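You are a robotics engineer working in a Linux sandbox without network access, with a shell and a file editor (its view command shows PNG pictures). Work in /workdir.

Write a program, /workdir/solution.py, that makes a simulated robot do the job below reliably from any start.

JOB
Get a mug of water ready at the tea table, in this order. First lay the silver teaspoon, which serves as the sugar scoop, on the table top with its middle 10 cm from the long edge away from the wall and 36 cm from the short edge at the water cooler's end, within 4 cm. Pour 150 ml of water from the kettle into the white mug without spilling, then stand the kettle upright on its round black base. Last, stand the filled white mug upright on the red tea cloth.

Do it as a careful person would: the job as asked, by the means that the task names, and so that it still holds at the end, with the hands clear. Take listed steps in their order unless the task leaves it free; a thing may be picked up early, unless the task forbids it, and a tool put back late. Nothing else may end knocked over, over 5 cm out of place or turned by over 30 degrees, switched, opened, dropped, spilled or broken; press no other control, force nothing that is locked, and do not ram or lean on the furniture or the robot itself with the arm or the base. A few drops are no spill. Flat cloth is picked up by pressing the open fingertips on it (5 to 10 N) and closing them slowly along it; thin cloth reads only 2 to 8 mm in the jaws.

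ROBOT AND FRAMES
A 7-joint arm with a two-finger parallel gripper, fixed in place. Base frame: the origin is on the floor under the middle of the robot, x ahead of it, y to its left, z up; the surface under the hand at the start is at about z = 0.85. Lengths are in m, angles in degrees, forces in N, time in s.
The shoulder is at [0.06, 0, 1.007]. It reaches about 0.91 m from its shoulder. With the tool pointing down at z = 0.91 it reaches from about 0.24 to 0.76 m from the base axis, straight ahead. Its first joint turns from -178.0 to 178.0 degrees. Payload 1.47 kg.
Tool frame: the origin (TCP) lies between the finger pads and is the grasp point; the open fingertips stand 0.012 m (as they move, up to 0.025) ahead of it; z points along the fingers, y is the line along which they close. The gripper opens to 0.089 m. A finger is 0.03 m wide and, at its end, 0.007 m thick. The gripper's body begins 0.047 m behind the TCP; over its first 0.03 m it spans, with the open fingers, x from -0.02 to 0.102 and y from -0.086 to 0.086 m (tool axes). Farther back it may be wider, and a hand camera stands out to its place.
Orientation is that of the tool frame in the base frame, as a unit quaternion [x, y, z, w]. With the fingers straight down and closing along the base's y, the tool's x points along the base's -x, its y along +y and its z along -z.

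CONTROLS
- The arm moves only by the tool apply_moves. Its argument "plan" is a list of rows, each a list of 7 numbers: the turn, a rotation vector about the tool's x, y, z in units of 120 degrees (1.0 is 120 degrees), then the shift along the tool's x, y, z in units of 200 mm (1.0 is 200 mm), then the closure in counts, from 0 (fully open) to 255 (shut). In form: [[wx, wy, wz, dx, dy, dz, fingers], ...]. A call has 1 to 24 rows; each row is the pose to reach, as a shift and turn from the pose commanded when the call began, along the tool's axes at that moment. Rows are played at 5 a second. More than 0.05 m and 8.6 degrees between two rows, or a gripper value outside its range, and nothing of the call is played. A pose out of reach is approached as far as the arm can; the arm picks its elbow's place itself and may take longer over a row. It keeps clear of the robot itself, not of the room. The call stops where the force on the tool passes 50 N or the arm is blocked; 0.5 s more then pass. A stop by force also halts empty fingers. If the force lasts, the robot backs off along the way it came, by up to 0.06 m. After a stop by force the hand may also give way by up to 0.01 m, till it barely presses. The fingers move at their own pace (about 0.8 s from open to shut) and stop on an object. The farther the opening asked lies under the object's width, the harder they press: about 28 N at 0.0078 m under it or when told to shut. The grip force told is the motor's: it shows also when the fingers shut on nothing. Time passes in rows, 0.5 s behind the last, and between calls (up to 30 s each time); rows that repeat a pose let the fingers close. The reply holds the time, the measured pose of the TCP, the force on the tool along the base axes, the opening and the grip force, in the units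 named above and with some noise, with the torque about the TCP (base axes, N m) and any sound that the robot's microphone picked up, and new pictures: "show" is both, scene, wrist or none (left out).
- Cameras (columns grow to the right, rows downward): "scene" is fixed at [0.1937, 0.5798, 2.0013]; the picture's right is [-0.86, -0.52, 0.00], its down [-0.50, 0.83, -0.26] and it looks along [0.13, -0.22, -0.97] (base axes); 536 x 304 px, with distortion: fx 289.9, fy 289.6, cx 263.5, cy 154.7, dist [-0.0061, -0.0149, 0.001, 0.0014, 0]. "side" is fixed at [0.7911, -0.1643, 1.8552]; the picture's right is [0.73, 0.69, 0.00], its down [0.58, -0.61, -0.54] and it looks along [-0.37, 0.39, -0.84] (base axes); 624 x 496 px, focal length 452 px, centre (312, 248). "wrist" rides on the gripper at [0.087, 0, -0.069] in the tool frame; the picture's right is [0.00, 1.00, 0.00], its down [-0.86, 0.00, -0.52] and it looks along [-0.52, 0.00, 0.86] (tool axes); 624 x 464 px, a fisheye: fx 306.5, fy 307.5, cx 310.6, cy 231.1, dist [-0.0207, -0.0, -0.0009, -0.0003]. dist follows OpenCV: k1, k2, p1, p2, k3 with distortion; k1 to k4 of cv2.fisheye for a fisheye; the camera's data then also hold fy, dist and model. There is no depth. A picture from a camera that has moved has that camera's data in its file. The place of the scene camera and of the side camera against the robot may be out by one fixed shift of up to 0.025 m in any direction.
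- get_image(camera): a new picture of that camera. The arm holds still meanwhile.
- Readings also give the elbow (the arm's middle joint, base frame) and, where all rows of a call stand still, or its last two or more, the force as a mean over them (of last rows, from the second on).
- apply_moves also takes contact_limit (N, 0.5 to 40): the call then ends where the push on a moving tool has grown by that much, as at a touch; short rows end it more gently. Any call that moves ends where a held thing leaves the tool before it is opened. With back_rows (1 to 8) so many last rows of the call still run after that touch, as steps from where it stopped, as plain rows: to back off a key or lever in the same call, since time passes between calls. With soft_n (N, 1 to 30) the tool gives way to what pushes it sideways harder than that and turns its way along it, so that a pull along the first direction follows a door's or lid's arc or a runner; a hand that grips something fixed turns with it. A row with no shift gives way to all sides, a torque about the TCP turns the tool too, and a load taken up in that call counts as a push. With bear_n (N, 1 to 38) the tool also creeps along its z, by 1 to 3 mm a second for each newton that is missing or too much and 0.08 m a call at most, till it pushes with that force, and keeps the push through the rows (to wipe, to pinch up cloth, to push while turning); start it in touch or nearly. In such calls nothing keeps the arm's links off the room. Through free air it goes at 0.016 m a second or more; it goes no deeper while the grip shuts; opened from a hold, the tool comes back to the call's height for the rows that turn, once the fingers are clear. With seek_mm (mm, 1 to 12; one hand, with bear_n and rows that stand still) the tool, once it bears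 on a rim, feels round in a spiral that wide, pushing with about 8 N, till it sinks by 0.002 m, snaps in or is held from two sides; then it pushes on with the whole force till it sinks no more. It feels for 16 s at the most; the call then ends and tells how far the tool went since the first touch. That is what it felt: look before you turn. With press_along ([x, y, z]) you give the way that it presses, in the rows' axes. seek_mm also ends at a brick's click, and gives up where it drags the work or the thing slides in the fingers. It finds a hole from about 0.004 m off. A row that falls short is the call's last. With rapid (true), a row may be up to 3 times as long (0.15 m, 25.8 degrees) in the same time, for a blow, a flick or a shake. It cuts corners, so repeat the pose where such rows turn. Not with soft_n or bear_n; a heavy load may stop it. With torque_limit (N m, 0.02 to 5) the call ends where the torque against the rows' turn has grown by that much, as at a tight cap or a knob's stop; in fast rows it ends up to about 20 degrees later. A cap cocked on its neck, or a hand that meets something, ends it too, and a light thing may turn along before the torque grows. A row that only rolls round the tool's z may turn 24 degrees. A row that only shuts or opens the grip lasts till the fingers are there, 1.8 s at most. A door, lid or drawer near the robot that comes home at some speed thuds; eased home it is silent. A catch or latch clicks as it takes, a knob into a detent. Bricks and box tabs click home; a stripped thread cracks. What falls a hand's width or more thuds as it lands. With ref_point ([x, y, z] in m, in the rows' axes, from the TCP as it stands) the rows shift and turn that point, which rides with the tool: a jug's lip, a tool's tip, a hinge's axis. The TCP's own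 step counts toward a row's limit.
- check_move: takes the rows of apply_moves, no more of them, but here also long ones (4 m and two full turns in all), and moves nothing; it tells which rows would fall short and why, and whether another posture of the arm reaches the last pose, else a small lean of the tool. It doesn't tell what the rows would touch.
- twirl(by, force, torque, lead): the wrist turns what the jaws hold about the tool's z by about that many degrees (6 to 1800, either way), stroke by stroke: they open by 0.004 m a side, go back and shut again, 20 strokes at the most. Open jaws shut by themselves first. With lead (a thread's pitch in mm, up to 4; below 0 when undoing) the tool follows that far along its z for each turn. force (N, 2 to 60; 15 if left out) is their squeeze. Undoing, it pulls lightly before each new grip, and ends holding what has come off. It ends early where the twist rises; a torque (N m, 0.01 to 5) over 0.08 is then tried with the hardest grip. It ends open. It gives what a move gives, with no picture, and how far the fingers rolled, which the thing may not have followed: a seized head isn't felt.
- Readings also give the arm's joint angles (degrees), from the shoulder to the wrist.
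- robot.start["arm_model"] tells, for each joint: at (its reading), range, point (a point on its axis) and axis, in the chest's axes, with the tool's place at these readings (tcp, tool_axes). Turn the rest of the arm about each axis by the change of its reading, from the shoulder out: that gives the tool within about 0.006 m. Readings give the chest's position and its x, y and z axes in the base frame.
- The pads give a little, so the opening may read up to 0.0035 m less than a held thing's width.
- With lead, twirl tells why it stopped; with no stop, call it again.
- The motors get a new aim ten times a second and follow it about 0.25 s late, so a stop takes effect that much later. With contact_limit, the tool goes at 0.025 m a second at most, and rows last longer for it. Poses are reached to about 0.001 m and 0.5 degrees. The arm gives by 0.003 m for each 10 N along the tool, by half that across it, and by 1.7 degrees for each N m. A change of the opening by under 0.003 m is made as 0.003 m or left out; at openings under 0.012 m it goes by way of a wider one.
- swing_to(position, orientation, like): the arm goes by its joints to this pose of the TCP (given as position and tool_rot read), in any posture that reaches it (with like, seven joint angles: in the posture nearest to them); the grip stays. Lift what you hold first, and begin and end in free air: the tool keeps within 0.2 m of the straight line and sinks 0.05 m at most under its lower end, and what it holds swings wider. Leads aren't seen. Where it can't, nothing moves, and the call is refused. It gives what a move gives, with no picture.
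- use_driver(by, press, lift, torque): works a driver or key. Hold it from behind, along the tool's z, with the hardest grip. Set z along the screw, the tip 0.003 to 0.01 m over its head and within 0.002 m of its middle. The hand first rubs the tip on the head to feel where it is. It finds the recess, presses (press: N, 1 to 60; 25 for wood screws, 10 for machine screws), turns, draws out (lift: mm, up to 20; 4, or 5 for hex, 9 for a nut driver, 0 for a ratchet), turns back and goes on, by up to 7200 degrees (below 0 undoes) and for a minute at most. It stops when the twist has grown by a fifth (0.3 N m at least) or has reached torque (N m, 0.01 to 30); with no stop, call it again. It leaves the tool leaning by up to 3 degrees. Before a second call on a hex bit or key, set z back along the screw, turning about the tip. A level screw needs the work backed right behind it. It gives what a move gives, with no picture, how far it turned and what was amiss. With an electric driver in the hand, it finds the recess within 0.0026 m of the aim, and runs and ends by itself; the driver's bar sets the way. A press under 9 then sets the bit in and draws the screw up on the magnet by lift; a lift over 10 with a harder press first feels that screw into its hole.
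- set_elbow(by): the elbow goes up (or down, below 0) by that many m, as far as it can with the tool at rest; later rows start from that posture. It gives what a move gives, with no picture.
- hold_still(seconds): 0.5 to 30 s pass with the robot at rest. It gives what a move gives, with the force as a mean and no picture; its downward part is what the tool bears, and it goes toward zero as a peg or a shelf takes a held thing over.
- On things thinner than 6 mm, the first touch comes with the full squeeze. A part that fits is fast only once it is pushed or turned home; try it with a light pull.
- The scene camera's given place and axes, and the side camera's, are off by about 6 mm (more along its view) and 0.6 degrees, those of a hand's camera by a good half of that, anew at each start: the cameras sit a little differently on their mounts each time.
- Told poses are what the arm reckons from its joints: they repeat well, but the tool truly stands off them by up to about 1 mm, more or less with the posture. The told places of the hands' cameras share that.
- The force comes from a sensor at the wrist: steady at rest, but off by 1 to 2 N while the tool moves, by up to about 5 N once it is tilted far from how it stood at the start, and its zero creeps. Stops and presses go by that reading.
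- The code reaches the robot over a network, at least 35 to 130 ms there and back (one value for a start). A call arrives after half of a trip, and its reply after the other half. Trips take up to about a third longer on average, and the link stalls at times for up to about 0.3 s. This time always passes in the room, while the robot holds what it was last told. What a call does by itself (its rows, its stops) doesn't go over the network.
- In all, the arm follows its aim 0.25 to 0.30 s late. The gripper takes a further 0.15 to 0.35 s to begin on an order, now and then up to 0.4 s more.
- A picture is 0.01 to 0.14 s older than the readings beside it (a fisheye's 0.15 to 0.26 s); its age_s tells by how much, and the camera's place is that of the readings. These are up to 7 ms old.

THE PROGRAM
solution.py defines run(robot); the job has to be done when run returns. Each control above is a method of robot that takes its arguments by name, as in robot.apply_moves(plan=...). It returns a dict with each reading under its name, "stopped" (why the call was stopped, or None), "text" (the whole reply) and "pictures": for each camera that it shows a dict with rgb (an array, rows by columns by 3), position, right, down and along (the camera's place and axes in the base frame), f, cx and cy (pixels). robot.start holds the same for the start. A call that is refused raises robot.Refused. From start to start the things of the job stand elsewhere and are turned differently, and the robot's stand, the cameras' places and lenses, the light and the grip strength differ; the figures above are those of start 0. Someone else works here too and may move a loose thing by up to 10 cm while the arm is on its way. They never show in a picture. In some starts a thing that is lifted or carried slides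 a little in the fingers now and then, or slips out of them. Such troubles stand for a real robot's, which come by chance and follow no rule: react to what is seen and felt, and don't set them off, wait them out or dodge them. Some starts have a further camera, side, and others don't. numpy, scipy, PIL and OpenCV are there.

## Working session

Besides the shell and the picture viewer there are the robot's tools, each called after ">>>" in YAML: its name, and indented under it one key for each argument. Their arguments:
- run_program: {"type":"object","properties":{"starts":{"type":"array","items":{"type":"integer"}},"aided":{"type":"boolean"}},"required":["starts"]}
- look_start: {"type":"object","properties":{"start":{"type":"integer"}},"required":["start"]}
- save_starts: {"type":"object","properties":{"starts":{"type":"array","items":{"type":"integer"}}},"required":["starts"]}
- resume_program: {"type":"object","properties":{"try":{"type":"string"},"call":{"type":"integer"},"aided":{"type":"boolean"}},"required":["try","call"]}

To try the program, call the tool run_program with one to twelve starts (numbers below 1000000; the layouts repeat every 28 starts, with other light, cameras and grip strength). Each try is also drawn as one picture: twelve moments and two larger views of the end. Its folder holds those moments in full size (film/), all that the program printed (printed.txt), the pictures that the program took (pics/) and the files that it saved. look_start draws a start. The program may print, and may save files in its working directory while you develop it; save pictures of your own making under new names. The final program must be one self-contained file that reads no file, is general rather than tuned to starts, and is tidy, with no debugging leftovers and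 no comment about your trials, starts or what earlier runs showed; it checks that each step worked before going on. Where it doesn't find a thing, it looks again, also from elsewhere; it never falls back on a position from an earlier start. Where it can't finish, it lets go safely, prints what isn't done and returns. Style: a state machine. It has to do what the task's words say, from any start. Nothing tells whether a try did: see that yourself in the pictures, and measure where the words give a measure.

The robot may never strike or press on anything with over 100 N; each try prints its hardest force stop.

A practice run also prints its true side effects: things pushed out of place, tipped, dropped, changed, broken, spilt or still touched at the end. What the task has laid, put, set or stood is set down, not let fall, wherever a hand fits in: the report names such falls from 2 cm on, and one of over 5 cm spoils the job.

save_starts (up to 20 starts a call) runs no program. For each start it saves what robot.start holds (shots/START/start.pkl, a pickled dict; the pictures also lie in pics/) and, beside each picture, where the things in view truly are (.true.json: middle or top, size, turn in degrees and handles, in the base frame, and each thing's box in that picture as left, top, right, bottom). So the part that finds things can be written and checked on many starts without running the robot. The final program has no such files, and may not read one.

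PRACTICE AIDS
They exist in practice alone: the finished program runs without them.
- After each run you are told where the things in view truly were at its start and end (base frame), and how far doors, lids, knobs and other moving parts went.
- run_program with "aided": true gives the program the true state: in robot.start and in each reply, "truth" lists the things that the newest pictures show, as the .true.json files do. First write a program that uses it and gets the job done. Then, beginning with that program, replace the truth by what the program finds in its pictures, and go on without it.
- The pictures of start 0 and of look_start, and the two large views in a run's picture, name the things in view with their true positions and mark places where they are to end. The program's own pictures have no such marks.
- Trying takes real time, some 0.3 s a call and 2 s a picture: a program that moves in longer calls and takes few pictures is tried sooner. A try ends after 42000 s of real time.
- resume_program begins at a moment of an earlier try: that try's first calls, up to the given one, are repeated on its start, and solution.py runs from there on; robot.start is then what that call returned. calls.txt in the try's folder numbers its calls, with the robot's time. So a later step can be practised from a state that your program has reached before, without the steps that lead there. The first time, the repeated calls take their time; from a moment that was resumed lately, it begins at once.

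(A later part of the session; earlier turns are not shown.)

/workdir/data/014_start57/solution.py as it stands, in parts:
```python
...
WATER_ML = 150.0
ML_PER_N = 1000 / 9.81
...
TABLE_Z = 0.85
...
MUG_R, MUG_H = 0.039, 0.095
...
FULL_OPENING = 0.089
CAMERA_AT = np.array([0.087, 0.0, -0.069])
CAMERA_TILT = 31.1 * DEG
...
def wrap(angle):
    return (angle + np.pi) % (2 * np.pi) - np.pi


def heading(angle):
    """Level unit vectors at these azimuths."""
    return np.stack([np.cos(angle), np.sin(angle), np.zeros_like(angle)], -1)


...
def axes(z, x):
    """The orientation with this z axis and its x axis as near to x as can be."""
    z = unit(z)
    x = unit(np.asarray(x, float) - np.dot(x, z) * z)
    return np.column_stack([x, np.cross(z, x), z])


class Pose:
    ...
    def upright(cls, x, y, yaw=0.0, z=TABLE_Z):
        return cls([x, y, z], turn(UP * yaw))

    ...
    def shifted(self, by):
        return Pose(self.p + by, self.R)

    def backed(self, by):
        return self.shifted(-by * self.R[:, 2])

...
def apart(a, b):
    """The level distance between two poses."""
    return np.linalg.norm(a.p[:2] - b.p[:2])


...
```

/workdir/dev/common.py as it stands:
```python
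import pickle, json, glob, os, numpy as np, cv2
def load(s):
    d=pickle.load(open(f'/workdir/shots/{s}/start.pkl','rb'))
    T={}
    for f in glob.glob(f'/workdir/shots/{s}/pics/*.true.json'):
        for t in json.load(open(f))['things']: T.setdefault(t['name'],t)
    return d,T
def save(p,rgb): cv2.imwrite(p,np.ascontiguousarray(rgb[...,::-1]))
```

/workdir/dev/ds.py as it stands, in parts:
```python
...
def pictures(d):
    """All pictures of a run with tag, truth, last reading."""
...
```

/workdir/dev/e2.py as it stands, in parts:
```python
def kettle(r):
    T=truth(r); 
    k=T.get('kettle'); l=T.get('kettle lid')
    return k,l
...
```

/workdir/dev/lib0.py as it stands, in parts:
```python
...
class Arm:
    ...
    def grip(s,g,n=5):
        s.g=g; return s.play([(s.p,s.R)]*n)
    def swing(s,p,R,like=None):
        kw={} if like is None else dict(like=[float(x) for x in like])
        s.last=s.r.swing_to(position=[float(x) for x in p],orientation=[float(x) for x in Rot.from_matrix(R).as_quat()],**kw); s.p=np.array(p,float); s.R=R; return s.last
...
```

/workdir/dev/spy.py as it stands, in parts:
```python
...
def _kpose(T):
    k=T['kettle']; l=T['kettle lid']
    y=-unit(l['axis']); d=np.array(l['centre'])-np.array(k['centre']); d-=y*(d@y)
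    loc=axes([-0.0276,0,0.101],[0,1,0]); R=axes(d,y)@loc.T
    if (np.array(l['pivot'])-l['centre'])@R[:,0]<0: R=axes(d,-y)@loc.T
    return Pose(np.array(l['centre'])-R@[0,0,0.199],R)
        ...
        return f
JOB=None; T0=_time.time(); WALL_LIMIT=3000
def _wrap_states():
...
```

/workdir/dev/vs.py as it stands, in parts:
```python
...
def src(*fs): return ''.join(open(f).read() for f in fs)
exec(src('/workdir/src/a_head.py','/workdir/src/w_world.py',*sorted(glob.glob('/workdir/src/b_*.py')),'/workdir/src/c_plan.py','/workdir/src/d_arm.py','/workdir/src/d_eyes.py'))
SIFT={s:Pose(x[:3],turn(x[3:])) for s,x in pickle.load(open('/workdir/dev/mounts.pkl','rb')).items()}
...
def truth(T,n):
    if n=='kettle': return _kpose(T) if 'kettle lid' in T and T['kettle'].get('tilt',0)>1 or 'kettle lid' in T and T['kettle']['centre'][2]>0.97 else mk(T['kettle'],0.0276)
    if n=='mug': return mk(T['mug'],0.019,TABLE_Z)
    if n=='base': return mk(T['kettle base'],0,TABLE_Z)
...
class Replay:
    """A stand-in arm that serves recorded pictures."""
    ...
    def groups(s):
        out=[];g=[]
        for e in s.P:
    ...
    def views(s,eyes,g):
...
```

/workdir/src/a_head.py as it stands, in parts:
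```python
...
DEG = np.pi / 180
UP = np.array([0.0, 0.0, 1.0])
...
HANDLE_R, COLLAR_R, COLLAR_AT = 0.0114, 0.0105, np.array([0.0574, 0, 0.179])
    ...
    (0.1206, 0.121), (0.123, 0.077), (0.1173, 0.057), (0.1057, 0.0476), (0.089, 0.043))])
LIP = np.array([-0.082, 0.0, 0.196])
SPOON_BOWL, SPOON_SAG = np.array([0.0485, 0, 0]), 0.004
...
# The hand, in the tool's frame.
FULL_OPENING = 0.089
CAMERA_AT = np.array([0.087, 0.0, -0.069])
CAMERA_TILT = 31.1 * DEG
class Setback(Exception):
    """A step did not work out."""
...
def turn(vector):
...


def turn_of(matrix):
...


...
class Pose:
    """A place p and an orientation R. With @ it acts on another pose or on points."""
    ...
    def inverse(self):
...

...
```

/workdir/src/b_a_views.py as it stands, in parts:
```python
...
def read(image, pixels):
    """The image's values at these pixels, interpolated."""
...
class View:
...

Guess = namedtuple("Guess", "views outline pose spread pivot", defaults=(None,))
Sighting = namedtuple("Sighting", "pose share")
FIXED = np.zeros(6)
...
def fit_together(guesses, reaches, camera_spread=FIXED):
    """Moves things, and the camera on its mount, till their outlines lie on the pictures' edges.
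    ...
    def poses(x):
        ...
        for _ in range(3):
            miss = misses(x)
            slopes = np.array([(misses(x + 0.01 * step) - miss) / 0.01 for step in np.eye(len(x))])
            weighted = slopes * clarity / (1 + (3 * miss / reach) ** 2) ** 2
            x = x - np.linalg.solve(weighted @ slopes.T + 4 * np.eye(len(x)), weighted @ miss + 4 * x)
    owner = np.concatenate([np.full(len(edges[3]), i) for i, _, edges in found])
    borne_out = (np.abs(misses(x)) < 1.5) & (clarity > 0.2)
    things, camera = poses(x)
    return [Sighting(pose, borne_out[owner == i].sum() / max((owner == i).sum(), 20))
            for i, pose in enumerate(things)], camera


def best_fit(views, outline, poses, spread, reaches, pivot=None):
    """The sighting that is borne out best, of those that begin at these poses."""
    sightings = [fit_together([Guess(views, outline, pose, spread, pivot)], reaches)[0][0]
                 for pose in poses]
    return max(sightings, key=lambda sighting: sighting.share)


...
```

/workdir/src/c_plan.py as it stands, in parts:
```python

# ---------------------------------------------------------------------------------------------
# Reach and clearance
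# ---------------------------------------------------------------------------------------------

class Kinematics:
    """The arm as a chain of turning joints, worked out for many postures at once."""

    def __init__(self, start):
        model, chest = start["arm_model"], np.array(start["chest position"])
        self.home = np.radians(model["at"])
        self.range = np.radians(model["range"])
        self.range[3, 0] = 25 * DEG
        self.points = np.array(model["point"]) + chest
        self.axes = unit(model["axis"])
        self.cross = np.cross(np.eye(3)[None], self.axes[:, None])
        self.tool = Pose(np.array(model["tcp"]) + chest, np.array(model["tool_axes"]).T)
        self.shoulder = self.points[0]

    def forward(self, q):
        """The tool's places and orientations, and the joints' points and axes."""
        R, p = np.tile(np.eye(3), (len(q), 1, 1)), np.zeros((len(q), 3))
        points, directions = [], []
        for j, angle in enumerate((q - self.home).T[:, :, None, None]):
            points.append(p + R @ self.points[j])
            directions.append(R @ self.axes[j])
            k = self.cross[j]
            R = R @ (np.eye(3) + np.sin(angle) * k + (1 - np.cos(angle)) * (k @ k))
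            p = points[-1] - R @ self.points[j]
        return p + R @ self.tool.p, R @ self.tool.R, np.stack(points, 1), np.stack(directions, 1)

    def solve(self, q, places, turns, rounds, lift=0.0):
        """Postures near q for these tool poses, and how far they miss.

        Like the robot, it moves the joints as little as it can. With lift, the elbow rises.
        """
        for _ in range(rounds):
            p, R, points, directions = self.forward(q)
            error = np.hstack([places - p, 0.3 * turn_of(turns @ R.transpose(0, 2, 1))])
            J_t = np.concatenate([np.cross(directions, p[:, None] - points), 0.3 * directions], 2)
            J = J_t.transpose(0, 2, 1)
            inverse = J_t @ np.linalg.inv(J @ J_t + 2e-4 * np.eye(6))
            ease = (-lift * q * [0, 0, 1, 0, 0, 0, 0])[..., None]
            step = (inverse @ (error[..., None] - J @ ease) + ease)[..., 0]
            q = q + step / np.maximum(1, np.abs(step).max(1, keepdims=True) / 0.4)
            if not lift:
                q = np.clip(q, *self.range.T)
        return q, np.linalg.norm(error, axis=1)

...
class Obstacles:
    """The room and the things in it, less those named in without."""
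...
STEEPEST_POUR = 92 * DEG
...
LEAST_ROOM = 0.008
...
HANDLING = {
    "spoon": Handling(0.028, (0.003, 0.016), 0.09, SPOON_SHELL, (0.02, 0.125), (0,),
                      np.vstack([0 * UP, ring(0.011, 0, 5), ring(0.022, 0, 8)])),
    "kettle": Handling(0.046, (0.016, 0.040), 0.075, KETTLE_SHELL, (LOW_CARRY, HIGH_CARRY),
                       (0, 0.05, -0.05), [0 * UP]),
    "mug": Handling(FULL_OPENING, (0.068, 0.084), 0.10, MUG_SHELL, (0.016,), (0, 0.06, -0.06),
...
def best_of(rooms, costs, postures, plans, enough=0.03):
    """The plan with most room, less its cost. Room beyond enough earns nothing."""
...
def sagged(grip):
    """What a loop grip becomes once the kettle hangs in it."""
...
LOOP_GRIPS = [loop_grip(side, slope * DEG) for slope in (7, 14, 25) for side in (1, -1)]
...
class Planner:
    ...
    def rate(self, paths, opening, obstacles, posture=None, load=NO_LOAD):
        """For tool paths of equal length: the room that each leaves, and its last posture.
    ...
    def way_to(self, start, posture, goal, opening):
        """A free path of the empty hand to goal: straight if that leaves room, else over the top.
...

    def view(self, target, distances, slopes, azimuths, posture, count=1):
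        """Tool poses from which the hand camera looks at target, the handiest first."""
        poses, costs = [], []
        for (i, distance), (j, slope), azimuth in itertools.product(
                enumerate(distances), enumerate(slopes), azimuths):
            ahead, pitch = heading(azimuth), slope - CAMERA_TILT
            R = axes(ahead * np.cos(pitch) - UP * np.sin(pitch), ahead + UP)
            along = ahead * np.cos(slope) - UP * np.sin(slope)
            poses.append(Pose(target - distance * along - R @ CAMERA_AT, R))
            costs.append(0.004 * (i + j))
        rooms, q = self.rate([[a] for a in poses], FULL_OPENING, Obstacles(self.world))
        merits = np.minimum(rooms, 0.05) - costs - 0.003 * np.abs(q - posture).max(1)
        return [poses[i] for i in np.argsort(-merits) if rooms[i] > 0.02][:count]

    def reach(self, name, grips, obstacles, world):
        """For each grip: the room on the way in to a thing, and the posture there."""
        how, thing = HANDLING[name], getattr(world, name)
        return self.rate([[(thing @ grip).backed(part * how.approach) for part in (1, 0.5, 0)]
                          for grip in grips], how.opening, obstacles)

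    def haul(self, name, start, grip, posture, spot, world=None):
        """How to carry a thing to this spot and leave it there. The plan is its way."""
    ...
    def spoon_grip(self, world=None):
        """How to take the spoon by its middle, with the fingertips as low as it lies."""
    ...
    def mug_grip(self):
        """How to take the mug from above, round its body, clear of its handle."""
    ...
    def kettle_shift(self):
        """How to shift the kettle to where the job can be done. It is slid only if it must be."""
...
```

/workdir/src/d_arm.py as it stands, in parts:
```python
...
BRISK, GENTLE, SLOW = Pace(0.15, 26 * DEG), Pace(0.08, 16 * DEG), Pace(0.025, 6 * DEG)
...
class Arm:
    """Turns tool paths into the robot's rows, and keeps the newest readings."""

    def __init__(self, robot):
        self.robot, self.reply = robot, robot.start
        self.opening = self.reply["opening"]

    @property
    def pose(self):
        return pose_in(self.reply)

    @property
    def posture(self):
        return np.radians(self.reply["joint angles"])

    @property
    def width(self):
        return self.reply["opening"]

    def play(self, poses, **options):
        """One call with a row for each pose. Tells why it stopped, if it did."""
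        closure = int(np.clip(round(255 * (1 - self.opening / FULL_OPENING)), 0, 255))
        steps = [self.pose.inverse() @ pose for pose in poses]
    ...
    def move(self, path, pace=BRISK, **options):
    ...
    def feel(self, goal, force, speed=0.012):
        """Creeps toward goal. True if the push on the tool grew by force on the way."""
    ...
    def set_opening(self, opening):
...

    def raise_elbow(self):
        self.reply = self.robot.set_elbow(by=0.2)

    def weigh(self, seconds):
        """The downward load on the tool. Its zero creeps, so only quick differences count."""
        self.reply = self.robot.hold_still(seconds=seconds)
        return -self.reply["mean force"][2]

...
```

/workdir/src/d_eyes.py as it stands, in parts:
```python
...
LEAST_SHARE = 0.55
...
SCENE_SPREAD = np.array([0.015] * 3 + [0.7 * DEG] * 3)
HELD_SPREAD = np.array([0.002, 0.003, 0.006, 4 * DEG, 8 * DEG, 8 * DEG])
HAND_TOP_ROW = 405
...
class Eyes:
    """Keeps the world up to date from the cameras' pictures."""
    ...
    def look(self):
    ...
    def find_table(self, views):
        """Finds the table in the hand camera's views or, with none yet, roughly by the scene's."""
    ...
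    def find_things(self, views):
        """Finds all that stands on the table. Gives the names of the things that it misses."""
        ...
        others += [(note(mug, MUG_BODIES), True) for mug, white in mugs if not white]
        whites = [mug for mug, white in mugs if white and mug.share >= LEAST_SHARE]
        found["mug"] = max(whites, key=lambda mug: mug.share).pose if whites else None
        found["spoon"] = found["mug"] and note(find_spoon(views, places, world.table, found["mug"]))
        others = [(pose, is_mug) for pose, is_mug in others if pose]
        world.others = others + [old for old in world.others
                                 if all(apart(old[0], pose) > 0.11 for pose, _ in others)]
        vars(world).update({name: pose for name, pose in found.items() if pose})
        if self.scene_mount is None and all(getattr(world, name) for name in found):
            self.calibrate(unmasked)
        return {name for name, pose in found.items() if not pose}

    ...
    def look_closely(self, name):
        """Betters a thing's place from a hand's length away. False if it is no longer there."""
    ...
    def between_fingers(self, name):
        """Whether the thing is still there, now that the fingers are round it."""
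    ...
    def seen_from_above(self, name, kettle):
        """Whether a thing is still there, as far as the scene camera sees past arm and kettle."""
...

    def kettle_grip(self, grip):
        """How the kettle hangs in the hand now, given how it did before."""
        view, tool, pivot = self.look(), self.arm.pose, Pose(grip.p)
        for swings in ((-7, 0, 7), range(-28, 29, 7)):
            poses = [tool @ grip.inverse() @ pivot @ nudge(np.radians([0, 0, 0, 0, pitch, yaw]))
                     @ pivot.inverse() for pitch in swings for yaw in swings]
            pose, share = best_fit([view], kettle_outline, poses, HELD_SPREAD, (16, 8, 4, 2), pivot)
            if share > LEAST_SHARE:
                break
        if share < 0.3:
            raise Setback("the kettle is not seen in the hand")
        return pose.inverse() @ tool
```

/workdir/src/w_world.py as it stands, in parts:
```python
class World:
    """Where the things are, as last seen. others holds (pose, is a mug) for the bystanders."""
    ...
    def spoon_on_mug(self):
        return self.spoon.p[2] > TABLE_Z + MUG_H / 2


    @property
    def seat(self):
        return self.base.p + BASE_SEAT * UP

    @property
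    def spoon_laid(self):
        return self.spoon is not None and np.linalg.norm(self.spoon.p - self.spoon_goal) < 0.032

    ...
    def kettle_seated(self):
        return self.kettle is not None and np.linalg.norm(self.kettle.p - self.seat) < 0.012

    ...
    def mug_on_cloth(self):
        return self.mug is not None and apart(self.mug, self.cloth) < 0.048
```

View /workdir/dev/sheet.png

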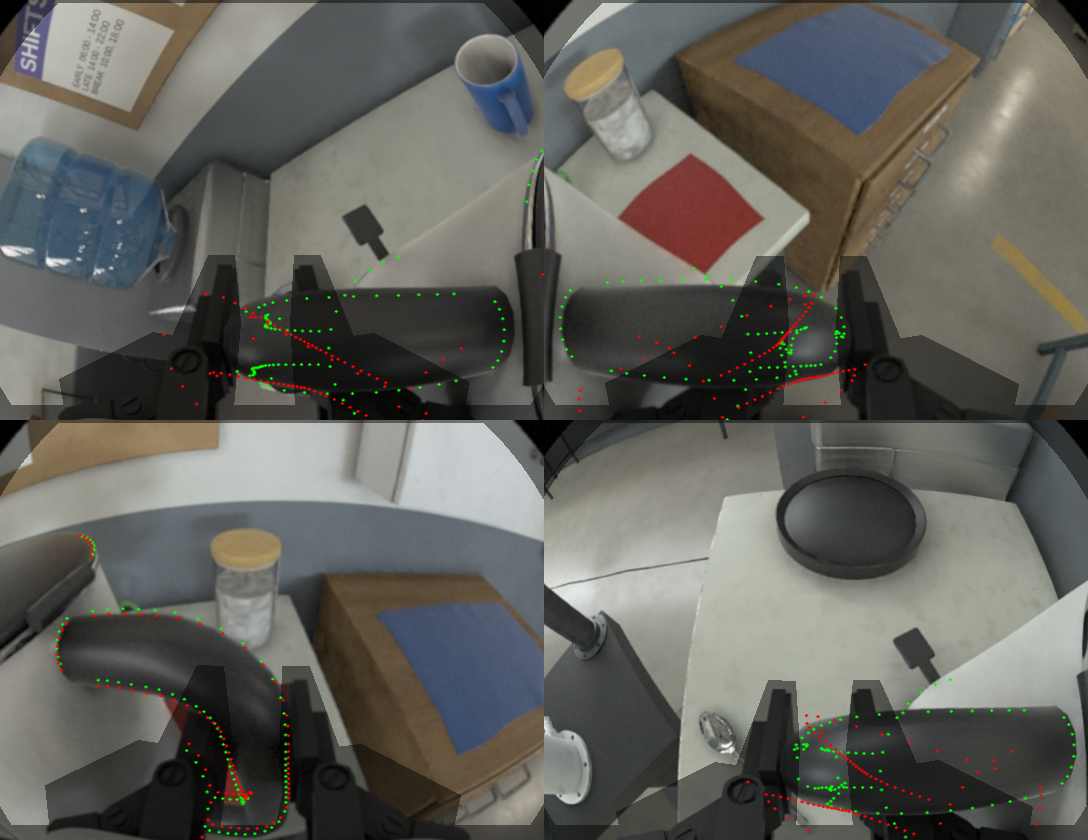

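```bash
cd /workdir; python3 - <<'EOF'
s=open('src/b_a_views.py').read()
s=s.replace('''Sighting = namedtuple("Sighting", "pose share")''','''Sighting = namedtuple("Sighting", "pose share")''')
s=s.replace('''Guess = namedtuple("Guess", "views outline pose spread pivot", defaults=(None,))''','''Guess = namedtuple("Guess", "views outline pose spread pivot least_points", defaults=(None, 20))''')
s=s.replace('''    return [Sighting(pose, borne_out[owner == i].sum() / max((owner == i).sum(), 20))
            for i, pose in enumerate(things)], camera''','''    return [Sighting(pose, borne_out[owner == i].sum() / max((owner == i).sum(), guess.least_points))
            for i, (guess, pose) in enumerate(zip(guesses, things))], camera''')
s=s.replace('''def best_fit(views, outline, poses, spread, reaches, pivot=None):
    """The sighting that is borne out best, of those that begin at these poses."""
    sightings = [fit_together([Guess(views, outline, pose, spread, pivot)], reaches)[0][0]
                 for pose in poses]
''','''def fit(guess, reaches):
    return fit_together([guess], reaches)[0][0]


def best_fit(views, outline, poses, spread, reaches):
    """The sighting that is borne out best, of those that begin at these poses."""
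    sightings = [fit(Guess(views, outline, pose, spread), reaches) for pose in poses]
''')
open('src/b_a_views.py','w').write(s)
s=open('src/d_eyes.py').read()
s=s[:s.index("    def kettle_grip(self, grip):")]+'''    def kettle_grip(self, grip):
        """How the kettle hangs in the hand now, given how it did before.

        The fingers' opening tells how far the handle's bar slants between them.
        """
        view, tool = self.look(), self.arm.pose
        slant = max(self.arm.width - 2 * HANDLE_R, 0) / PAD_WIDTH
        best = Sighting(None, 0)
        for swings in ((0,), (-20, -10, 0, 10, 20)):
            for way, roll, yaw in itertools.product((-1, 1), swings, swings):
                R = turn(np.radians([roll, 0, yaw])).T @ grip.R
                R = R @ turn(UP * (BAR @ R[:, 1] - way * slant))
                guess = Guess([view], kettle_outline, tool @ Pose(grip.p, R).inverse(),
                              HELD_SPREAD, Pose(grip.p), 60)
                seen = fit(guess, (16, 8, 4, 2))
                fitting = abs(abs(seen.pose.R @ BAR @ tool.R[:, 1]) - slant) < 5 * DEG
                if fitting and seen.share > best.share + 0.003 * np.hypot(roll, yaw):
                    best = seen
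            if best.share > LEAST_SHARE:
                break
        if best.share < 0.2:
            raise Setback("the kettle is not seen in the hand")
        return best.pose.inverse() @ tool
'''
s=s.replace("4 * DEG, 8 * DEG, 8 * DEG])","4 * DEG, 4 * DEG, 8 * DEG])")
open('src/d_eyes.py','w').write(s)
s=open('src/a_head.py').read()
s=s.replace("LIP = np.array(","BAR = np.array([-np.sin(3 * DEG), 0, np.cos(3 * DEG)])\nLIP = np.array(")
s=s.replace("FULL_OPENING = 0.089\n","FULL_OPENING, PAD_WIDTH = 0.089, 0.033\n")
open('src/a_head.py','w').write(s)
EOF
cd dev; cat > h8.py <<'EOF'
from vs import *
from vs import _kpose
for d in sorted(glob.glob('../data/01[34]_start*')):
    s=int(d.split('start')[1]); out=[]
    arm=Replay(d); w=World(); eyes=Eyes(arm,Kinematics(arm.start),w); k=0
    for e in arm.P:
        if e['cam']!='wrist': continue
        arm.e=e; tool=arm.pose
        if e['tag'].endswith('grip'): g0=truth(e['T'],'kettle').inverse()@tool; grip=sagged(g0); out.append('slope %.0f'%(-np.arcsin(g0.R[2,2])/DEG))
        if e['tag'].endswith('held'):
            t=_kpose(e['T']); b=(t.R@BAR)@tool.R[:,1]
            try: grip=eyes.kettle_grip(grip); dl=t.inverse()@tool@grip.inverse(); out.append('%.0f/%.0f/%.0f (%.0f:%.0f)'%(1000*np.linalg.norm(dl@LIP-LIP),1000*np.linalg.norm(dl.p),turn_of(dl.R)[1]/DEG,b/DEG,(arm.width-2*HANDLE_R)/PAD_WIDTH/DEG))
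            except Setback: out.append('LOST')
    print(d[8:11],s,*out,sep='|')
EOF
python3 h8.py | sed 's/\[ */[/g; s/  */ /g'
```

```text
013|57|slope 30|5/3/1 (-1:1)|5/3/1 (-1:1)|6/5/1 (0:0)|5/3/0 (-0:0)|4/2/0 (-1:1)
013|58|slope 38|12/41/0 (0:3)|29/57/3 (1:3)|2/4/-1 (-0:3)|2/5/-2 (0:3)|9/9/-3 (1:3)
013|63|slope 30|1/2/-0 (3:3)|1/2/-1 (7:8)|5/4/1 (0:0)|4/4/1 (2:1)|65/75/16 (7:8)
013|65|slope 38|8/9/-3 (0:1)|10/12/-3 (0:1)|5/11/-1 (0:0)|5/12/-1 (0:0)|4/11/-1 (-0:1)
013|66|slope 30|5/4/0 (1:1)|8/8/2 (3:3)|6/8/2 (-0:-0)|3/5/1 (1:-0)|7/8/2 (2:1)
013|68|slope 30|4/5/-2 (1:1)|11/9/3 (3:3)|3/3/0 (-0:0)|3/3/1 (0:0)|5/5/1 (2:2)
013|69|slope 30|1/2/-1 (-5:6)|6/5/1 (-8:9)|3/3/0 (0:0)|8/6/1 (-5:6)|3/2/0 (-9:10)
013|71|slope 30|1/4/-1 (-6:7)|3/3/-0 (-9:9)
013|72|slope 30|4/8/1 (-3:3)|4/4/-1 (-12:13)|7/9/-2 (0:0)|9/10/-3 (-2:2)|3/5/0 (-6:7)
013|74|slope 38|11/17/-4 (0:1)|6/25/-2 (1:1)|5/20/-2 (-0:0)|15/23/0 (-0:1)|9/17/-1 (1:1)
013|76|slope 30|13/10/3 (-1:1)|339/127/41 (-0:1)
013|82
014|57|slope 7|2/1/-0 (7:6)|3/5/1 (8:8)|3/9/0 (-0:0)|2/11/1 (2:1)|5/8/1 (5:5)
014|58|slope 7|2/1/-0 (-7:6)|4/7/1 (-12:12)|3/10/-0 (-2:1)|3/11/0 (-5:5)|7/6/1 (-8:8)
014|63|slope 7|3/2/0 (7:6)|3/1/-0 (11:11)|6/3/-0 (-0:0)|5/4/1 (4:4)|3/5/-1 (8:8)
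014|65|slope 7|2/5/0 (7:6)|3/9/1 (8:7)|5/12/0 (0:0)|2/13/-0 (1:1)|4/6/0 (5:5)
014|66|slope 7|4/3/0 (6:6)|3/2/0 (7:7)|2/6/0 (0:-0)|5/9/0 (1:1)|8/9/2 (5:4)
014|68|slope 7|6/4/1 (6:6)|7/7/2 (8:7)|5/5/0 (-0:0)|12/11/2 (1:1)|5/11/0 (4:4)
014|71|slope 14|7/6/1 (-7:6)
014|72
014|74|slope 7|5/6/0 (-7:6)|6/7/1 (-10:10)|1/8/0 (-1:0)|2/2/-0 (-6:5)|5/5/0 (-11:10)
014|76|slope 7|3/2/-0 (7:7)|3/3/-1 (9:8)|6/5/1 (1:0)|4/7/1 (1:1)|2/2/0 (8:8)
```

```bash
cd /workdir; python3 - <<'EOF'
s=open('src/d_eyes.py').read()
s=s[:s.index("    def kettle_grip(self, grip):")]+'''    def kettle_grip(self, taken):
        """How the kettle hangs in the hand now, given the grip with which it was taken.

        Its weight slants the handle's bar between the fingers, by as much as their opening tells.
        """
        view, tool = self.look(), self.arm.pose
        lever = np.cross(KETTLE_MIDDLE - taken.p, -UP @ tool.R @ taken.R.T)[1]
        slant = np.sign(lever * taken.R[0, 1]) * max(self.arm.width - 2 * HANDLE_R, 0) / PAD_WIDTH
        best = Sighting(None, 0)
        for swings in ((0,), (-24, -16, -8, 0, 8, 16, 24)):
            for roll, yaw in itertools.product(swings, swings):
                R = turn(np.radians([roll, 0, yaw])).T @ taken.R
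                R = R @ turn(UP * (BAR @ R[:, 1] - slant))
                seen = fit(Guess([view], kettle_outline, tool @ Pose(taken.p, R).inverse(),
                                 HELD_SPREAD, Pose(taken.p), 60), (16, 8, 4, 2))
                merit = seen.share - 0.003 * np.hypot(roll, yaw)
                if merit > best.share and abs(seen.pose.R @ BAR @ tool.R[:, 1] - slant) < 5 * DEG:
                    best = Sighting(seen.pose, merit)
            if best.share > LEAST_SHARE:
                break
        if best.share < 0.2:
            raise Setback("the kettle is not seen in the hand")
        return best.pose.inverse() @ tool
'''
open('src/d_eyes.py','w').write(s)
s=open('src/a_head.py').read()
s=s.replace("LIP = np.array([-0.082, 0.0, 0.196])","LIP, KETTLE_MIDDLE = np.array([-0.082, 0.0, 0.196]), np.array([0, 0, 0.07])")
open('src/a_head.py','w').write(s)
EOF
cd dev; cat > h8.py <<'EOF'
import vs
from vs import *
from vs import _kpose
D=[]
for d in sorted(glob.glob('../data/01[34]_start*')):
    s=int(d.split('start')[1]); out=[]
    arm=Replay(d.replace('014','013')); w=World(); eyes=Eyes(arm,Kinematics(arm.start),w); eyes.find_table([])
    g,sc=arm.groups()[0]; V=arm.views(eyes,g); arm.scene=sc; eyes.find_table(V); eyes.find_things(V)
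    for e in pictures(d):
        if e['cam']!='wrist': continue
        arm.e=e; tool=arm.pose
        if e['tag'].endswith('grip'): g0=truth(e['T'],'kettle').inverse()@tool; sl=-np.arcsin(g0.R[2,2])/DEG
        if e['tag'].endswith('held') and sl<32 and not(s==76 and '013' in d): D.append((sl,s,arm,eyes,e,g0))
for sp in ([2,3,6,4,1.5,8],[1.5,2,4,1,1,4],[1.5,2,4,.5,1,4],[1,1.5,3,.3,.5,3],[1,1,3,.15,.5,2]):
    vs.HELD_SPREAD=np.array(sp)*([.001]*3+[DEG]*3); E={0:[],1:[]}
    for sl,s,arm,eyes,e,g0 in D:
        arm.e=e; t=_kpose(e['T'])
        try: grip=eyes.kettle_grip(g0)
        except Setback: print('lost',s,e['n']); continue
        dl=t.inverse()@arm.pose@grip.inverse(); E[sl>20].append(np.r_[dl@LIP-LIP,dl.p]*1000)
    print(sp,*['rms %s max %s'%(np.sqrt(np.mean(np.square(E[k]),0)).round(1),np.abs(E[k]).max(0).round()) for k in E],sep='\n   ')
EOF
python3 h8.py | sed 's/\[ */[/g; s/  */ /g'
```

```text
[2, 3, 6, 4, 1.5, 8]
 rms [0.9 3.5 2.2 2.1 5.6 1.6] max [2. 8. 5. 5. 13. 3.]
 rms [0.9 2.4 2.6 2. 5.3 2. ] max [2. 6. 5. 5. 16. 3.]
[1.5, 2, 4, 1, 1, 4]
 rms [0.9 4. 2. 1.8 3.6 1.5] max [2. 8. 4. 4. 8. 3.]
 rms [1.3 9.7 2.6 1.5 9.5 1.9] max [5. 52. 9. 3. 22. 4.]
[1.5, 2, 4, 0.5, 1, 4]
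 rms [0.9 4.1 2. 1.8 3.4 1.5] max [2. 9. 4. 4. 6. 3.]
 rms [1.3 11.8 2.6 1.6 12.2 2. ] max [5. 54. 9. 3. 33. 4.]
[1, 1.5, 3, 0.3, 0.5, 3]
 rms [0.9 4.5 2.1 1.7 6.1 1.7] max [2. 8. 4. 4. 32. 5.]
 rms [0.8 7.6 2.3 1.4 14.7 2.4] max [2. 25. 5. 4. 47. 7.]
[1, 1, 3, 0.15, 0.5, 2]
 rms [0.9 4.3 2. 1.7 7.8 1.7] max [2. 9. 4. 4. 32. 5.]
 rms [0.8 9.4 2.5 1.5 15.6 3. ] max [2. 34. 5. 3. 42. 11.]
```

```bash
cd /workdir; sed -i 's/^HELD_SPREAD = .*/HELD_SPREAD = np.array([0.0015, 0.002, 0.004, 2 * DEG, 1.2 * DEG, 6 * DEG])/' src/d_eyes.py; python3 - <<'EOF'
s=open('src/d_arm.py').read()
s=s.replace('''    def raise_elbow(self):
        self.reply = self.robot.set_elbow(by=0.2)
''','''    def swing(self, pose, posture):
        self.reply = self.robot.swing_to(position=pose.p.tolist(), like=(posture / DEG).tolist(),
                                         orientation=Rotation.from_matrix(pose.R).as_quat().tolist())

    def raise_elbow(self):
        if self.reply["elbow"][2] < TABLE_Z + 0.33:
            self.reply = self.robot.set_elbow(by=0.2)
''')
s=s.replace('''    @property
    def width(self):
        return self.reply["opening"]
''','''    @property
    def width(self):
        return self.reply["opening"]

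    @property
    def time(self):
        return self.reply["time"]
''')
s=s.replace('''        """The downward load on the tool. Its zero creeps, so only quick differences count."""''','''        """The downward load on the tool. Its zero creeps at rest and jumps with every move."""''')
s+='''

# ---------------------------------------------------------------------------------------------
# The water
# ---------------------------------------------------------------------------------------------

ML_PER_RAD, FLOW_LAG = 26.5 / DEG, 2.5
ONSET_SPREAD = 1.6 * DEG
MOST_PENDING, LEAD_ML, STOP_LAG = 70.0, 12.0, 0.8


def onset_tilt(weight):
    """The tilt at which a kettle of this weight begins to pour."""
    return 77.1 * DEG - (weight - 12.55) * ML_PER_N / ML_PER_RAD


class Meter:
    """Reckons the water poured, with a cloud of guesses that the weighings thin out.

    Tilting lifts water above the lip. This pending water runs out with a lag. Two weighings with
    no move between them tell well what ran out meanwhile; across a move they tell it only roughly.
    """

    def __init__(self, tilt, onset, time, load):
        self.tilt, self.time, self.load, self.moved = tilt, time, load, False
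        self.random = np.random.default_rng(0)
        gain, lag, late = self.random.standard_normal((3, 30000))
        self.gain, self.lag = ML_PER_RAD * (1 + 0.08 * gain), FLOW_LAG * np.exp(0.15 * lag)
        self.pending = self.gain * (tilt - onset - ONSET_SPREAD * late)
        self.gone, self.gone_before = np.zeros((2, len(gain)))

    def outflow(self, seconds):
        return np.maximum(self.pending, 0) * (1 - np.exp(-seconds / self.lag))

    def poured(self, ahead=0.0):
        """The water poured by now, or by so many seconds from now."""
        return np.mean(self.gone + self.outflow(ahead))

    def wait(self, time):
        out = self.outflow(time - self.time)
        self.pending, self.gone, self.time = self.pending - out, self.gone + out, time

    def tilted(self, time, tilt):
        self.wait(time)
        slips = 2 * self.random.standard_t(2, len(self.gain))
        self.pending += self.gain * (tilt - self.tilt) + slips
        self.tilt, self.moved = tilt, True

    def weighed(self, time, load):
        self.wait(time)
        miss = self.gone - self.gone_before - (self.load - load) * ML_PER_N
        odds = (1 + (miss / (20 if self.moved else 2.2)) ** 2 / 6) ** -3.5
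        keep = self.random.choice(len(odds), len(odds), p=odds / odds.sum())
        self.gain, self.lag, self.pending, self.gone = (
            part[keep] for part in (self.gain, self.lag, self.pending, self.gone))
        self.pending += 0.4 * self.random.standard_t(2, len(keep))
        self.gone_before, self.load, self.moved = self.gone, load, False

    def next_step(self, wanted):
        """How much farther to tilt now, for a gentle stream that ends at the wanted amount."""
        lacking = wanted + LEAD_ML - np.mean(self.gone + self.pending)
        safe = MOST_PENDING - np.percentile(self.pending, 95)
        worth_it = safe > min(lacking, 0.55 * MOST_PENDING) and lacking > 0.6 * LEAD_ML
        return min(lacking, safe) / ML_PER_RAD if worth_it else 0.0
'''
open('src/d_arm.py','w').write(s)
open('src/e_job.py','w').write('''

# ---------------------------------------------------------------------------------------------
# The job
# ---------------------------------------------------------------------------------------------

class State(Enum):
    SURVEY = auto()
    MAKE_ROOM = auto()
    TAKE_SPOON = auto()
    LAY_SPOON = auto()
    TAKE_KETTLE = auto()
    POUR = auto()
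    SEAT_KETTLE = auto()
    TAKE_MUG = auto()
    SET_MUG = auto()
    RECOVER = auto()
    GIVE_UP = auto()
    DONE = auto()


MOST_VISITS = {State.SURVEY: 24, State.RECOVER: 14}
NEEDS = {State.TAKE_SPOON: {"spoon"}, State.TAKE_KETTLE: {"kettle", "mug"}, State.TAKE_MUG: {"mug"}}

# Rounds of three views of the table: a shift along it, a turn of the gaze and the gaze's slopes.
SURVEY_ROUNDS = ((0, 0, (80, 74)), (0.08, -25, (72, 78)), (-0.08, 25, (68, 75)))


class Job:
    """One method for each state. Each does its step, checks it and names the next state."""

    def __init__(self, robot):
        self.arm, self.world, self.kin = Arm(robot), World(), Kinematics(robot.start)
        self.eyes = Eyes(self.arm, self.kin, self.world)
        self.planner = Planner(self.kin, self.world)
        self.visits = Counter()
        self.held = self.grip = self.first_grip = self.pouring = None
        self.aloft = False
        self.poured = self.empty_hand = self.kettle_weight = 0.0

    def run(self):
        state = State.SURVEY
        while state is not State.DONE:
            self.visits[state] += 1
            if self.visits[state] > MOST_VISITS.get(state, 7):
                state = State.GIVE_UP
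            try:
                state = getattr(self, state.name.lower())()
            except (Setback, self.arm.robot.Refused) as trouble:
                print(f"{state.name}: {trouble}")
                state = State.DONE if state is State.GIVE_UP else State.RECOVER

    def to_do(self):
        """The parts of the job that are still open, in their order, with their first states."""
        world = self.world
        parts = (("the teaspoon is not laid at its place", State.TAKE_SPOON, world.spoon_laid),
                 ("the water is not poured", State.TAKE_KETTLE, self.filled),
                 ("the kettle is not on its base", State.TAKE_KETTLE, world.kettle_seated),
                 ("the mug is not on the tea cloth", State.TAKE_MUG, world.mug_on_cloth))
        return [(words, state) for words, state, done in parts if not done]

    @property
    def filled(self):
        return self.poured > WATER_ML - 10

    @property
    def carried(self):
        return self.arm.pose @ self.grip.inverse()

    # Moves that the states share.

    def go_to(self, goal):
        """Takes the empty hand to goal. An arm that is twisted or hemmed in swings free first."""
        arm, planner = self.arm, self.planner
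        way = planner.way_to(arm.pose, arm.posture, goal, arm.width)
        if way.merit < -0.05:
            untangling = planner.untangling(arm.pose, arm.posture, goal, arm.width).plan
            if untangling:
                path, posture = untangling
                arm.move(path)
                arm.swing(self.kin.tool_at(posture), posture)
                way = planner.way_to(arm.pose, arm.posture, goal, arm.width)
        if not way.plan:
            raise Setback("there is no free way")
        arm.move(way.plan)

    def look_round(self, shift, swivel, slopes):
        """Views of the table from above its two ends and its middle."""
        table, views = self.world.table, []
        near_end = np.copysign(0.25, (table.inverse() @ self.arm.pose.p)[0])
        for x in (near_end, 0, -near_end):
            pose = self.planner.view(table @ [x + shift, -0.1, 0], (0.52, 0.48, 0.44), np.radians(slopes),
                                     table.yaw + (90 + swivel) * DEG - 1.2 * x, self.arm.posture)
            if pose:
                self.go_to(pose)
                self.arm.set_opening(FULL_OPENING)
                views.append(self.eyes.look())
        if not views:
            raise Setback("there is no place to look from")
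        return views

    def take(self, name, grip):
        """Goes to a thing, makes sure that it is still there, and closes the fingers on it."""
        arm, world, how = self.arm, self.world, HANDLING[name]
        arm.set_opening(how.opening)
        self.go_to((getattr(world, name) @ grip).backed(how.approach))
        arm.raise_elbow()
        if not self.eyes.look_closely(name):
            raise Setback(f"the {name} is not where it was")
        taken = getattr(world, name) @ grip
        arm.move([taken.backed(how.approach)], GENTLE)
        if arm.feel(taken, 4, 0.024) or not self.eyes.between_fingers(name):
            arm.move([taken.backed(how.approach)], GENTLE)
            raise Setback(f"the fingers did not get round the {name}")
        if name == "kettle":
            self.empty_hand = arm.weigh(1)
        self.held, self.grip = name, getattr(world, name).inverse() @ arm.pose
        self.first_grip = self.grip
        arm.set_opening(0)
        self.check_grip()

    def check_grip(self):
        least, most = HANDLING[self.held].widths
        if not least < self.arm.width < most:
            raise Setback(f"the {self.held} is not in the fingers")

    def carry(self, path, pace=GENTLE):
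        """Moves the held thing along a path of its own poses."""
        self.arm.move([pose @ self.grip for pose in path], pace)
        self.check_grip()

    def watch_kettle(self):
        self.grip = self.eyes.kettle_grip(self.first_grip)

    def lift_kettle(self, grip):
        """Takes the kettle through its loop, raises it upright and weighs it."""
        self.take("kettle", grip)
        self.grip, self.aloft = sagged(self.grip), True
        self.carry([self.world.kettle.shifted(UP * 0.03)], SLOW)
        self.kettle_weight = self.arm.weigh(1.5) - self.empty_hand
        if self.kettle_weight < 4:
            raise Setback("the kettle did not come up")
        self.watch_kettle()

    def bring(self, spot):
        """Carries the held thing to this spot and leaves it there."""
        start = Pose(self.carried.p, turn(UP * self.carried.yaw))
        way = self.planner.haul(self.held, start, self.grip, self.arm.posture, spot).plan
        if not way:
            raise Setback(f"there is no way to put the {self.held} down")
        self.set_down(way)

    def set_down(self, way):
        """Carries the held thing along its way, lowers it till it is borne, and lets go."""
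        name, place, force = self.held, way[-1], 2.5
        self.carry(way[:-1] + [place.shifted(UP * 0.024)] * (name != "mug"),
                   BRISK if name == "spoon" else GENTLE)
        if name == "kettle":
            self.watch_kettle()
            force = 0.7 * self.kettle_weight
        self.carry([place.shifted(UP * 0.012)], SLOW)
        if not self.arm.feel(place.shifted(UP * -0.012) @ self.grip, force):
            raise Setback(f"nothing bears the {name}")
        if self.carried.p[2] > place.p[2] + 0.007:
            raise Setback(f"the {name} came down on something")
        setattr(self.world, name, place)
        self.let_go()

    def let_go(self):
        how = HANDLING[self.held]
        self.arm.set_opening(how.opening)
        self.held, self.pouring, self.aloft = None, None, False
        self.arm.move([self.arm.pose.backed(how.approach)], GENTLE)

    def put_back(self):
        """Gets rid of what the hand holds: where it came from or, failing that, straight below."""
        arm = self.arm
        if self.aloft and arm.width > HANDLING[self.held].widths[0]:
            try:
                if self.pouring:
                    self.carry(self.pouring.path(self.carried.tilt, 0))
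                    self.pouring = None
                self.bring(getattr(self.world, self.held).p)
            except Setback:
                if self.held:
                    arm.feel(arm.pose.shifted(UP * -0.2), 8 if self.held == "kettle" else 2.5, 0.02)
        if self.held:
            self.let_go()

    def meter_out(self, onset):
        """Tilts the kettle step by step, weighing it in between, till the mug has its water."""
        arm, pouring, before = self.arm, self.pouring, self.poured
        tilt, load = self.carried.tilt, arm.weigh(0.5)
        meter, wanted = Meter(tilt, onset, arm.time, load), WATER_ML - before
        try:
            while meter.poured(STOP_LAG + 0.5) < wanted:
                step = meter.next_step(wanted)
                if step and tilt > STEEPEST_POUR:
                    raise Setback("no more water comes")
                if step:
                    path = pouring.path(tilt, tilt + step, int(np.ceil(step / (1.5 * DEG))))
                    if arm.play([pose @ self.grip for pose in path[1:]]):
                        raise Setback("the kettle is held up")
                    tilt += step
                    meter.tilted(arm.time, self.carried.tilt)
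                for _ in range(2 if step else 1):
                    load = arm.weigh(0.5)
                    meter.weighed(arm.time, load)
                self.check_grip()
        finally:
            self.poured = before + meter.poured(STOP_LAG)
            self.kettle_weight -= (self.poured - before) / ML_PER_N
        arm.play([pose @ self.grip for pose in pouring.path(tilt, tilt - 12 * DEG, 4)[1:]])

    # The states.

    def survey(self):
        """Finds where everything is now, and so checks the steps that are done."""
        world, eyes = self.world, self.eyes
        if world.table is None:
            eyes.find_table([])
        missing = None
        for viewpoints in SURVEY_ROUNDS:
            views = self.look_round(*viewpoints)
            if not world.complete:
                eyes.find_table(views)
            missed = eyes.find_things(views)
            missing = missed if missing is None else missing & missed
            if not missing:
                break
        open_parts = self.to_do()
        if not open_parts:
            print(f"Done, with about {self.poured:.0f} ml of water in the mug.")
            return State.DONE
        state = open_parts[0][1]
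        if not world.complete or missing & NEEDS[state]:
            raise Setback(f"not found: {', '.join(sorted(missing))}")
        return state

    def cramped(self, choice):
        return choice.room < LEAST_ROOM and (not choice.plan or self.visits[State.MAKE_ROOM] < 2)

    def make_room(self):
        """Shifts the kettle, when it is in the spoon's way or its handle is out of reach."""
        shift = self.planner.kettle_shift().plan
        if not shift:
            raise Setback("there is no room to work")
        grip, way = shift
        if grip in LOOP_GRIPS:
            self.lift_kettle(grip)
            self.set_down(way)
        else:
            self.take("kettle", grip)
            self.carry(way, SLOW)
            self.world.kettle = way[-1]
            self.let_go()
        return State.SURVEY

    def take_spoon(self):
        choice = self.planner.spoon_grip()
        if self.cramped(choice):
            return State.MAKE_ROOM
        self.take("spoon", choice.plan)
        return State.LAY_SPOON

    def lay_spoon(self):
        self.aloft = True
        self.bring(self.world.spoon_goal)
        return State.SURVEY

    def take_kettle(self):
        choice = self.planner.kettle_grip(not self.filled)
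        if self.cramped(choice):
            return State.MAKE_ROOM
        self.lift_kettle(choice.plan)
        return State.SEAT_KETTLE if self.filled else State.POUR

    def pour(self):
        plan = self.planner.pour(self.world.kettle, self.grip, self.arm.posture).plan
        if not plan:
            raise Setback("there is no room to pour")
        pouring, way = plan
        self.carry(way)
        self.arm.raise_elbow()
        self.pouring, onset = pouring, onset_tilt(self.kettle_weight)
        dry = onset - 5.5 * DEG
        for first, last in ((0, 50 * DEG), (50 * DEG, dry)):
            self.watch_kettle()
            if not self.eyes.seen_from_above("mug", self.carried):
                raise Setback("the mug is not where it was")
            self.carry(pouring.path(first, last))
        self.watch_kettle()
        self.meter_out(onset)
        self.carry(pouring.path(self.carried.tilt, 0))
        self.pouring = None
        self.watch_kettle()
        return State.SEAT_KETTLE if self.filled else State.RECOVER

    def seat_kettle(self):
        if not self.eyes.seen_from_above("base", self.carried):
            raise Setback("the base is not where it was")
        self.arm.raise_elbow()
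        self.bring(self.world.seat)
        return State.SURVEY

    def take_mug(self):
        choice = self.planner.mug_grip()
        if not choice.plan:
            raise Setback("there is no room to take the mug")
        self.take("mug", choice.plan)
        return State.SET_MUG

    def set_mug(self):
        self.aloft = True
        self.bring(self.world.cloth.p)
        return State.SURVEY

    def recover(self):
        self.put_back()
        return State.SURVEY

    def give_up(self):
        for words, _ in self.to_do():
            print(f"Not done: {words}.")
        self.put_back()
        return State.DONE


def run(robot):
    Job(robot).run()
''')
s=open('src/w_world.py').read()
s=s.replace('''        return self.spoon.p[2] > TABLE_Z + MUG_H / 2


''','''        return self.spoon.p[2] > TABLE_Z + MUG_H / 2

    @property
    def complete(self):
        return all((self.table, self.spoon, self.mug, self.kettle, self.base, self.cloth))

''')
s=s.replace("return self.kettle is not None and np.linalg","return self.complete and np.linalg").replace("return self.mug is not None and apart","return self.complete and apart").replace("return self.spoon is not None and np.linalg","return self.complete and np.linalg")
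open('src/w_world.py','w').write(s)
s=open('src/d_eyes.py').read()
s=s.replace("all(getattr(world, name) for name in found):","world.complete:")
open('src/d_eyes.py','w').write(s)
s=open('src/c_plan.py').read()
s=s.replace('''    def solve(self, q,''','''    def tool_at(self, posture):
        return Pose(*(part[0] for part in self.forward(posture[None])[:2]))

    def solve(self, q,''')
a=s.index("    def view("); b=s.index("    def reach(")
s=s[:a]+'''    def view(self, target, distances, slopes, azimuth, posture):
        """A tool pose from which the hand camera looks at target. Earlier choices are preferred."""
        poses, costs, ahead = [], [], heading(azimuth)
        for (i, distance), (j, slope) in itertools.product(enumerate(distances), enumerate(slopes)):
            pitch = slope - CAMERA_TILT
            R = axes(ahead * np.cos(pitch) - UP * np.sin(pitch), ahead + UP)
            along = ahead * np.cos(slope) - UP * np.sin(slope)
            poses.append(Pose(target - distance * along - R @ CAMERA_AT, R))
            costs.append(0.004 * (i + j))
        rooms, q = self.rate([[a] for a in poses], FULL_OPENING, Obstacles(self.world))
        return best_of(rooms - 0.02, np.array(costs), q, poses).plan

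'''+s[b:]
s=s.replace("def view(self, target, distances, slopes, azimuth, posture):","def view(self, target, distances, slopes, azimuth):")
open('src/c_plan.py','w').write(s)
s=open('src/e_job.py').read()
s=s.replace("- 1.2 * x, self.arm.posture)","- 1.2 * x)")
open('src/e_job.py','w').write(s)
EOF
cat > dev/diag.py <<'EOF'

WALL_LIMIT=7000
def _true(n):
    T=JOB.arm.robot.T
    def mk(o,off,z=None):
        y=o.get('yaw',0)*DEG; c=np.array(o['centre'])-off*heading(y); return Pose.upright(c[0],c[1],y,o['foot_top_z'][0] if z is None else z)
    try:
        if n=='kettle': return _kpose(T) if (JOB.aloft and JOB.held=='kettle') else mk(T['kettle'],0.0276)
        return {'mug':lambda:mk(T['mug'],0.019),'base':lambda:mk(T['kettle base'],0),'cloth':lambda:mk(T['tea cloth'],0),'spoon':lambda:mk(T['teaspoon'],0)}[n]()
    except KeyError: return None
def _err(p,n):
    t=_true(n)
    return '?' if t is None or p is None else '%.0f,%.0f/%.0f'%(*((p.p-t.p)[:2]*1000),wrap(p.yaw-t.yaw)/DEG*(n in('kettle','spoon','mug')))
def _tagged(cls,name,tag,after=None):
    f=getattr(cls,name)
    def g(self,*a,**k):
        rb=JOB.arm.robot if JOB else None
        if rb is None: return f(self,*a,**k)
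        old=rb.tag; rb.tag=old+':'+tag+(' '+a[0] if a and isinstance(a[0],str) else '')
        try: r=f(self,*a,**k)
        finally: rb.tag=old
        if after: after(self,r,*a)
        return r
    setattr(cls,name,g)
_tagged(Job,'look_round','survey')
_tagged(Eyes,'find_things','survey',lambda s,r,v:print('   found',*['%s %s'%(n,_err(getattr(s.world,n),n)) for n in('spoon','mug','kettle','base','cloth')],'others',len(s.world.others),'MISSING %s'%r if r else ''))
_tagged(Eyes,'look_closely','close'); _tagged(Eyes,'between_fingers','between'); _tagged(Eyes,'seen_from_above','above')
_tagged(Eyes,'sight','',lambda s,r,n,v,re:print('   sight',s.arm.robot.tag.split(':')[1],'q%.2f'%r.share,'shift %.0f'%(1000*apart(r.pose,getattr(s.world,n))),'err',_err(r.pose,n)))
def _held(s,g,taken):
    t=_true('kettle'); d='' if t is None else t.inverse()@s.arm.pose@g.inverse()
    print('   in hand',np.round(turn_of(taken.R@g.R.T)/DEG),'' if t is None else 'err lip %s foot %s'%(np.round((d@LIP-LIP)*1000),np.round(d.p*1000)))
_tagged(Eyes,'kettle_grip','held',_held)
_tagged(Arm,'swing','swing',lambda s,r,p,q:print('   swing off',np.round((s.posture-q)/DEG)))
def _feel(s,r,goal,force,*a):
    if JOB.held: print('   touch',JOB.held,r,'z %.1f'%(1000*(JOB.carried.p[2]-(goal@JOB.grip.inverse()).p[2]-.012)))
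_tagged(Arm,'feel','feel',_feel)
def _go(s,r,*a):
    T=s.arm.robot.T
    if 'kettle base' in T and 'kettle' in T and 'seat' in s.arm.robot.tag: print('   seated',np.round((_true('kettle').p-_true('base').p)*1000),'tilt',T['kettle'].get('tilt'))
_tagged(Job,'let_go','go',_go)
_tagged(Job,'meter_out','meter',lambda s,r,o:print('   poured %.0f onset %.1f'%(s.poured,o/DEG)))
_tagged(Job,'lift_kettle','lift',lambda s,r,g:print('   weight %.2f slope %.0f'%(s.kettle_weight,-np.arcsin(g.R[2,2])/DEG)))
METER=[]
def _mw(s,r,t,load):
    k=_true('kettle'); METER.append((t,s.tilt,load,k.tilt if k else 0))
    print('   m t%.2f tilt %.2f true %.1f load %.3f gone %.0f pend %.0f'%(t,s.tilt/DEG,k.tilt/DEG if k else 0,load,s.poured(),s.pending.mean()))
_tagged(Meter,'weighed','m',_mw)
EOF
cat > dev/weighmug.py <<'EOF'

_sm=Job.set_mug
def _set_mug(self):
    arm=self.arm; down=self.carried; W=[]
    def w():
        return arm.weigh(0.5)
    if self.visits[State.SET_MUG]==1:
        home=arm.pose
        def jig(p,n):
            out=[]
            for i in range(n): arm.play([p.shifted(UP*0.001*(i%2))]); out.append(w())
            return out
        arm.set_opening(FULL_OPENING); a=jig(home,6); arm.set_opening(0); home=arm.pose
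        arm.move([home.shifted(UP*0.012)],SLOW); b=jig(home.shifted(UP*0.012),9)
        arm.feel(home.shifted(UP*-0.006),2.5); arm.set_opening(FULL_OPENING); c=jig(arm.pose,4); arm.set_opening(0)
        print('   MUG weight %.2f  (sd %.2f, drift %.2f)'%(np.mean(b)-np.mean(a+c),np.std(b),np.mean(c)-np.mean(a)))
    return _sm(self)
Job.set_mug=_set_mug
EOF
sed -i "s/^JOB=None; T0=_time.time(); WALL_LIMIT=3000/JOB=None; T0=_time.time(); WALL_LIMIT=7000/" dev/spy.py; ./build.sh dev diag.py weighmug.py; python3 -m pyflakes solution.py 2>/dev/null | head
```

```text
1887 ../solution.py
```

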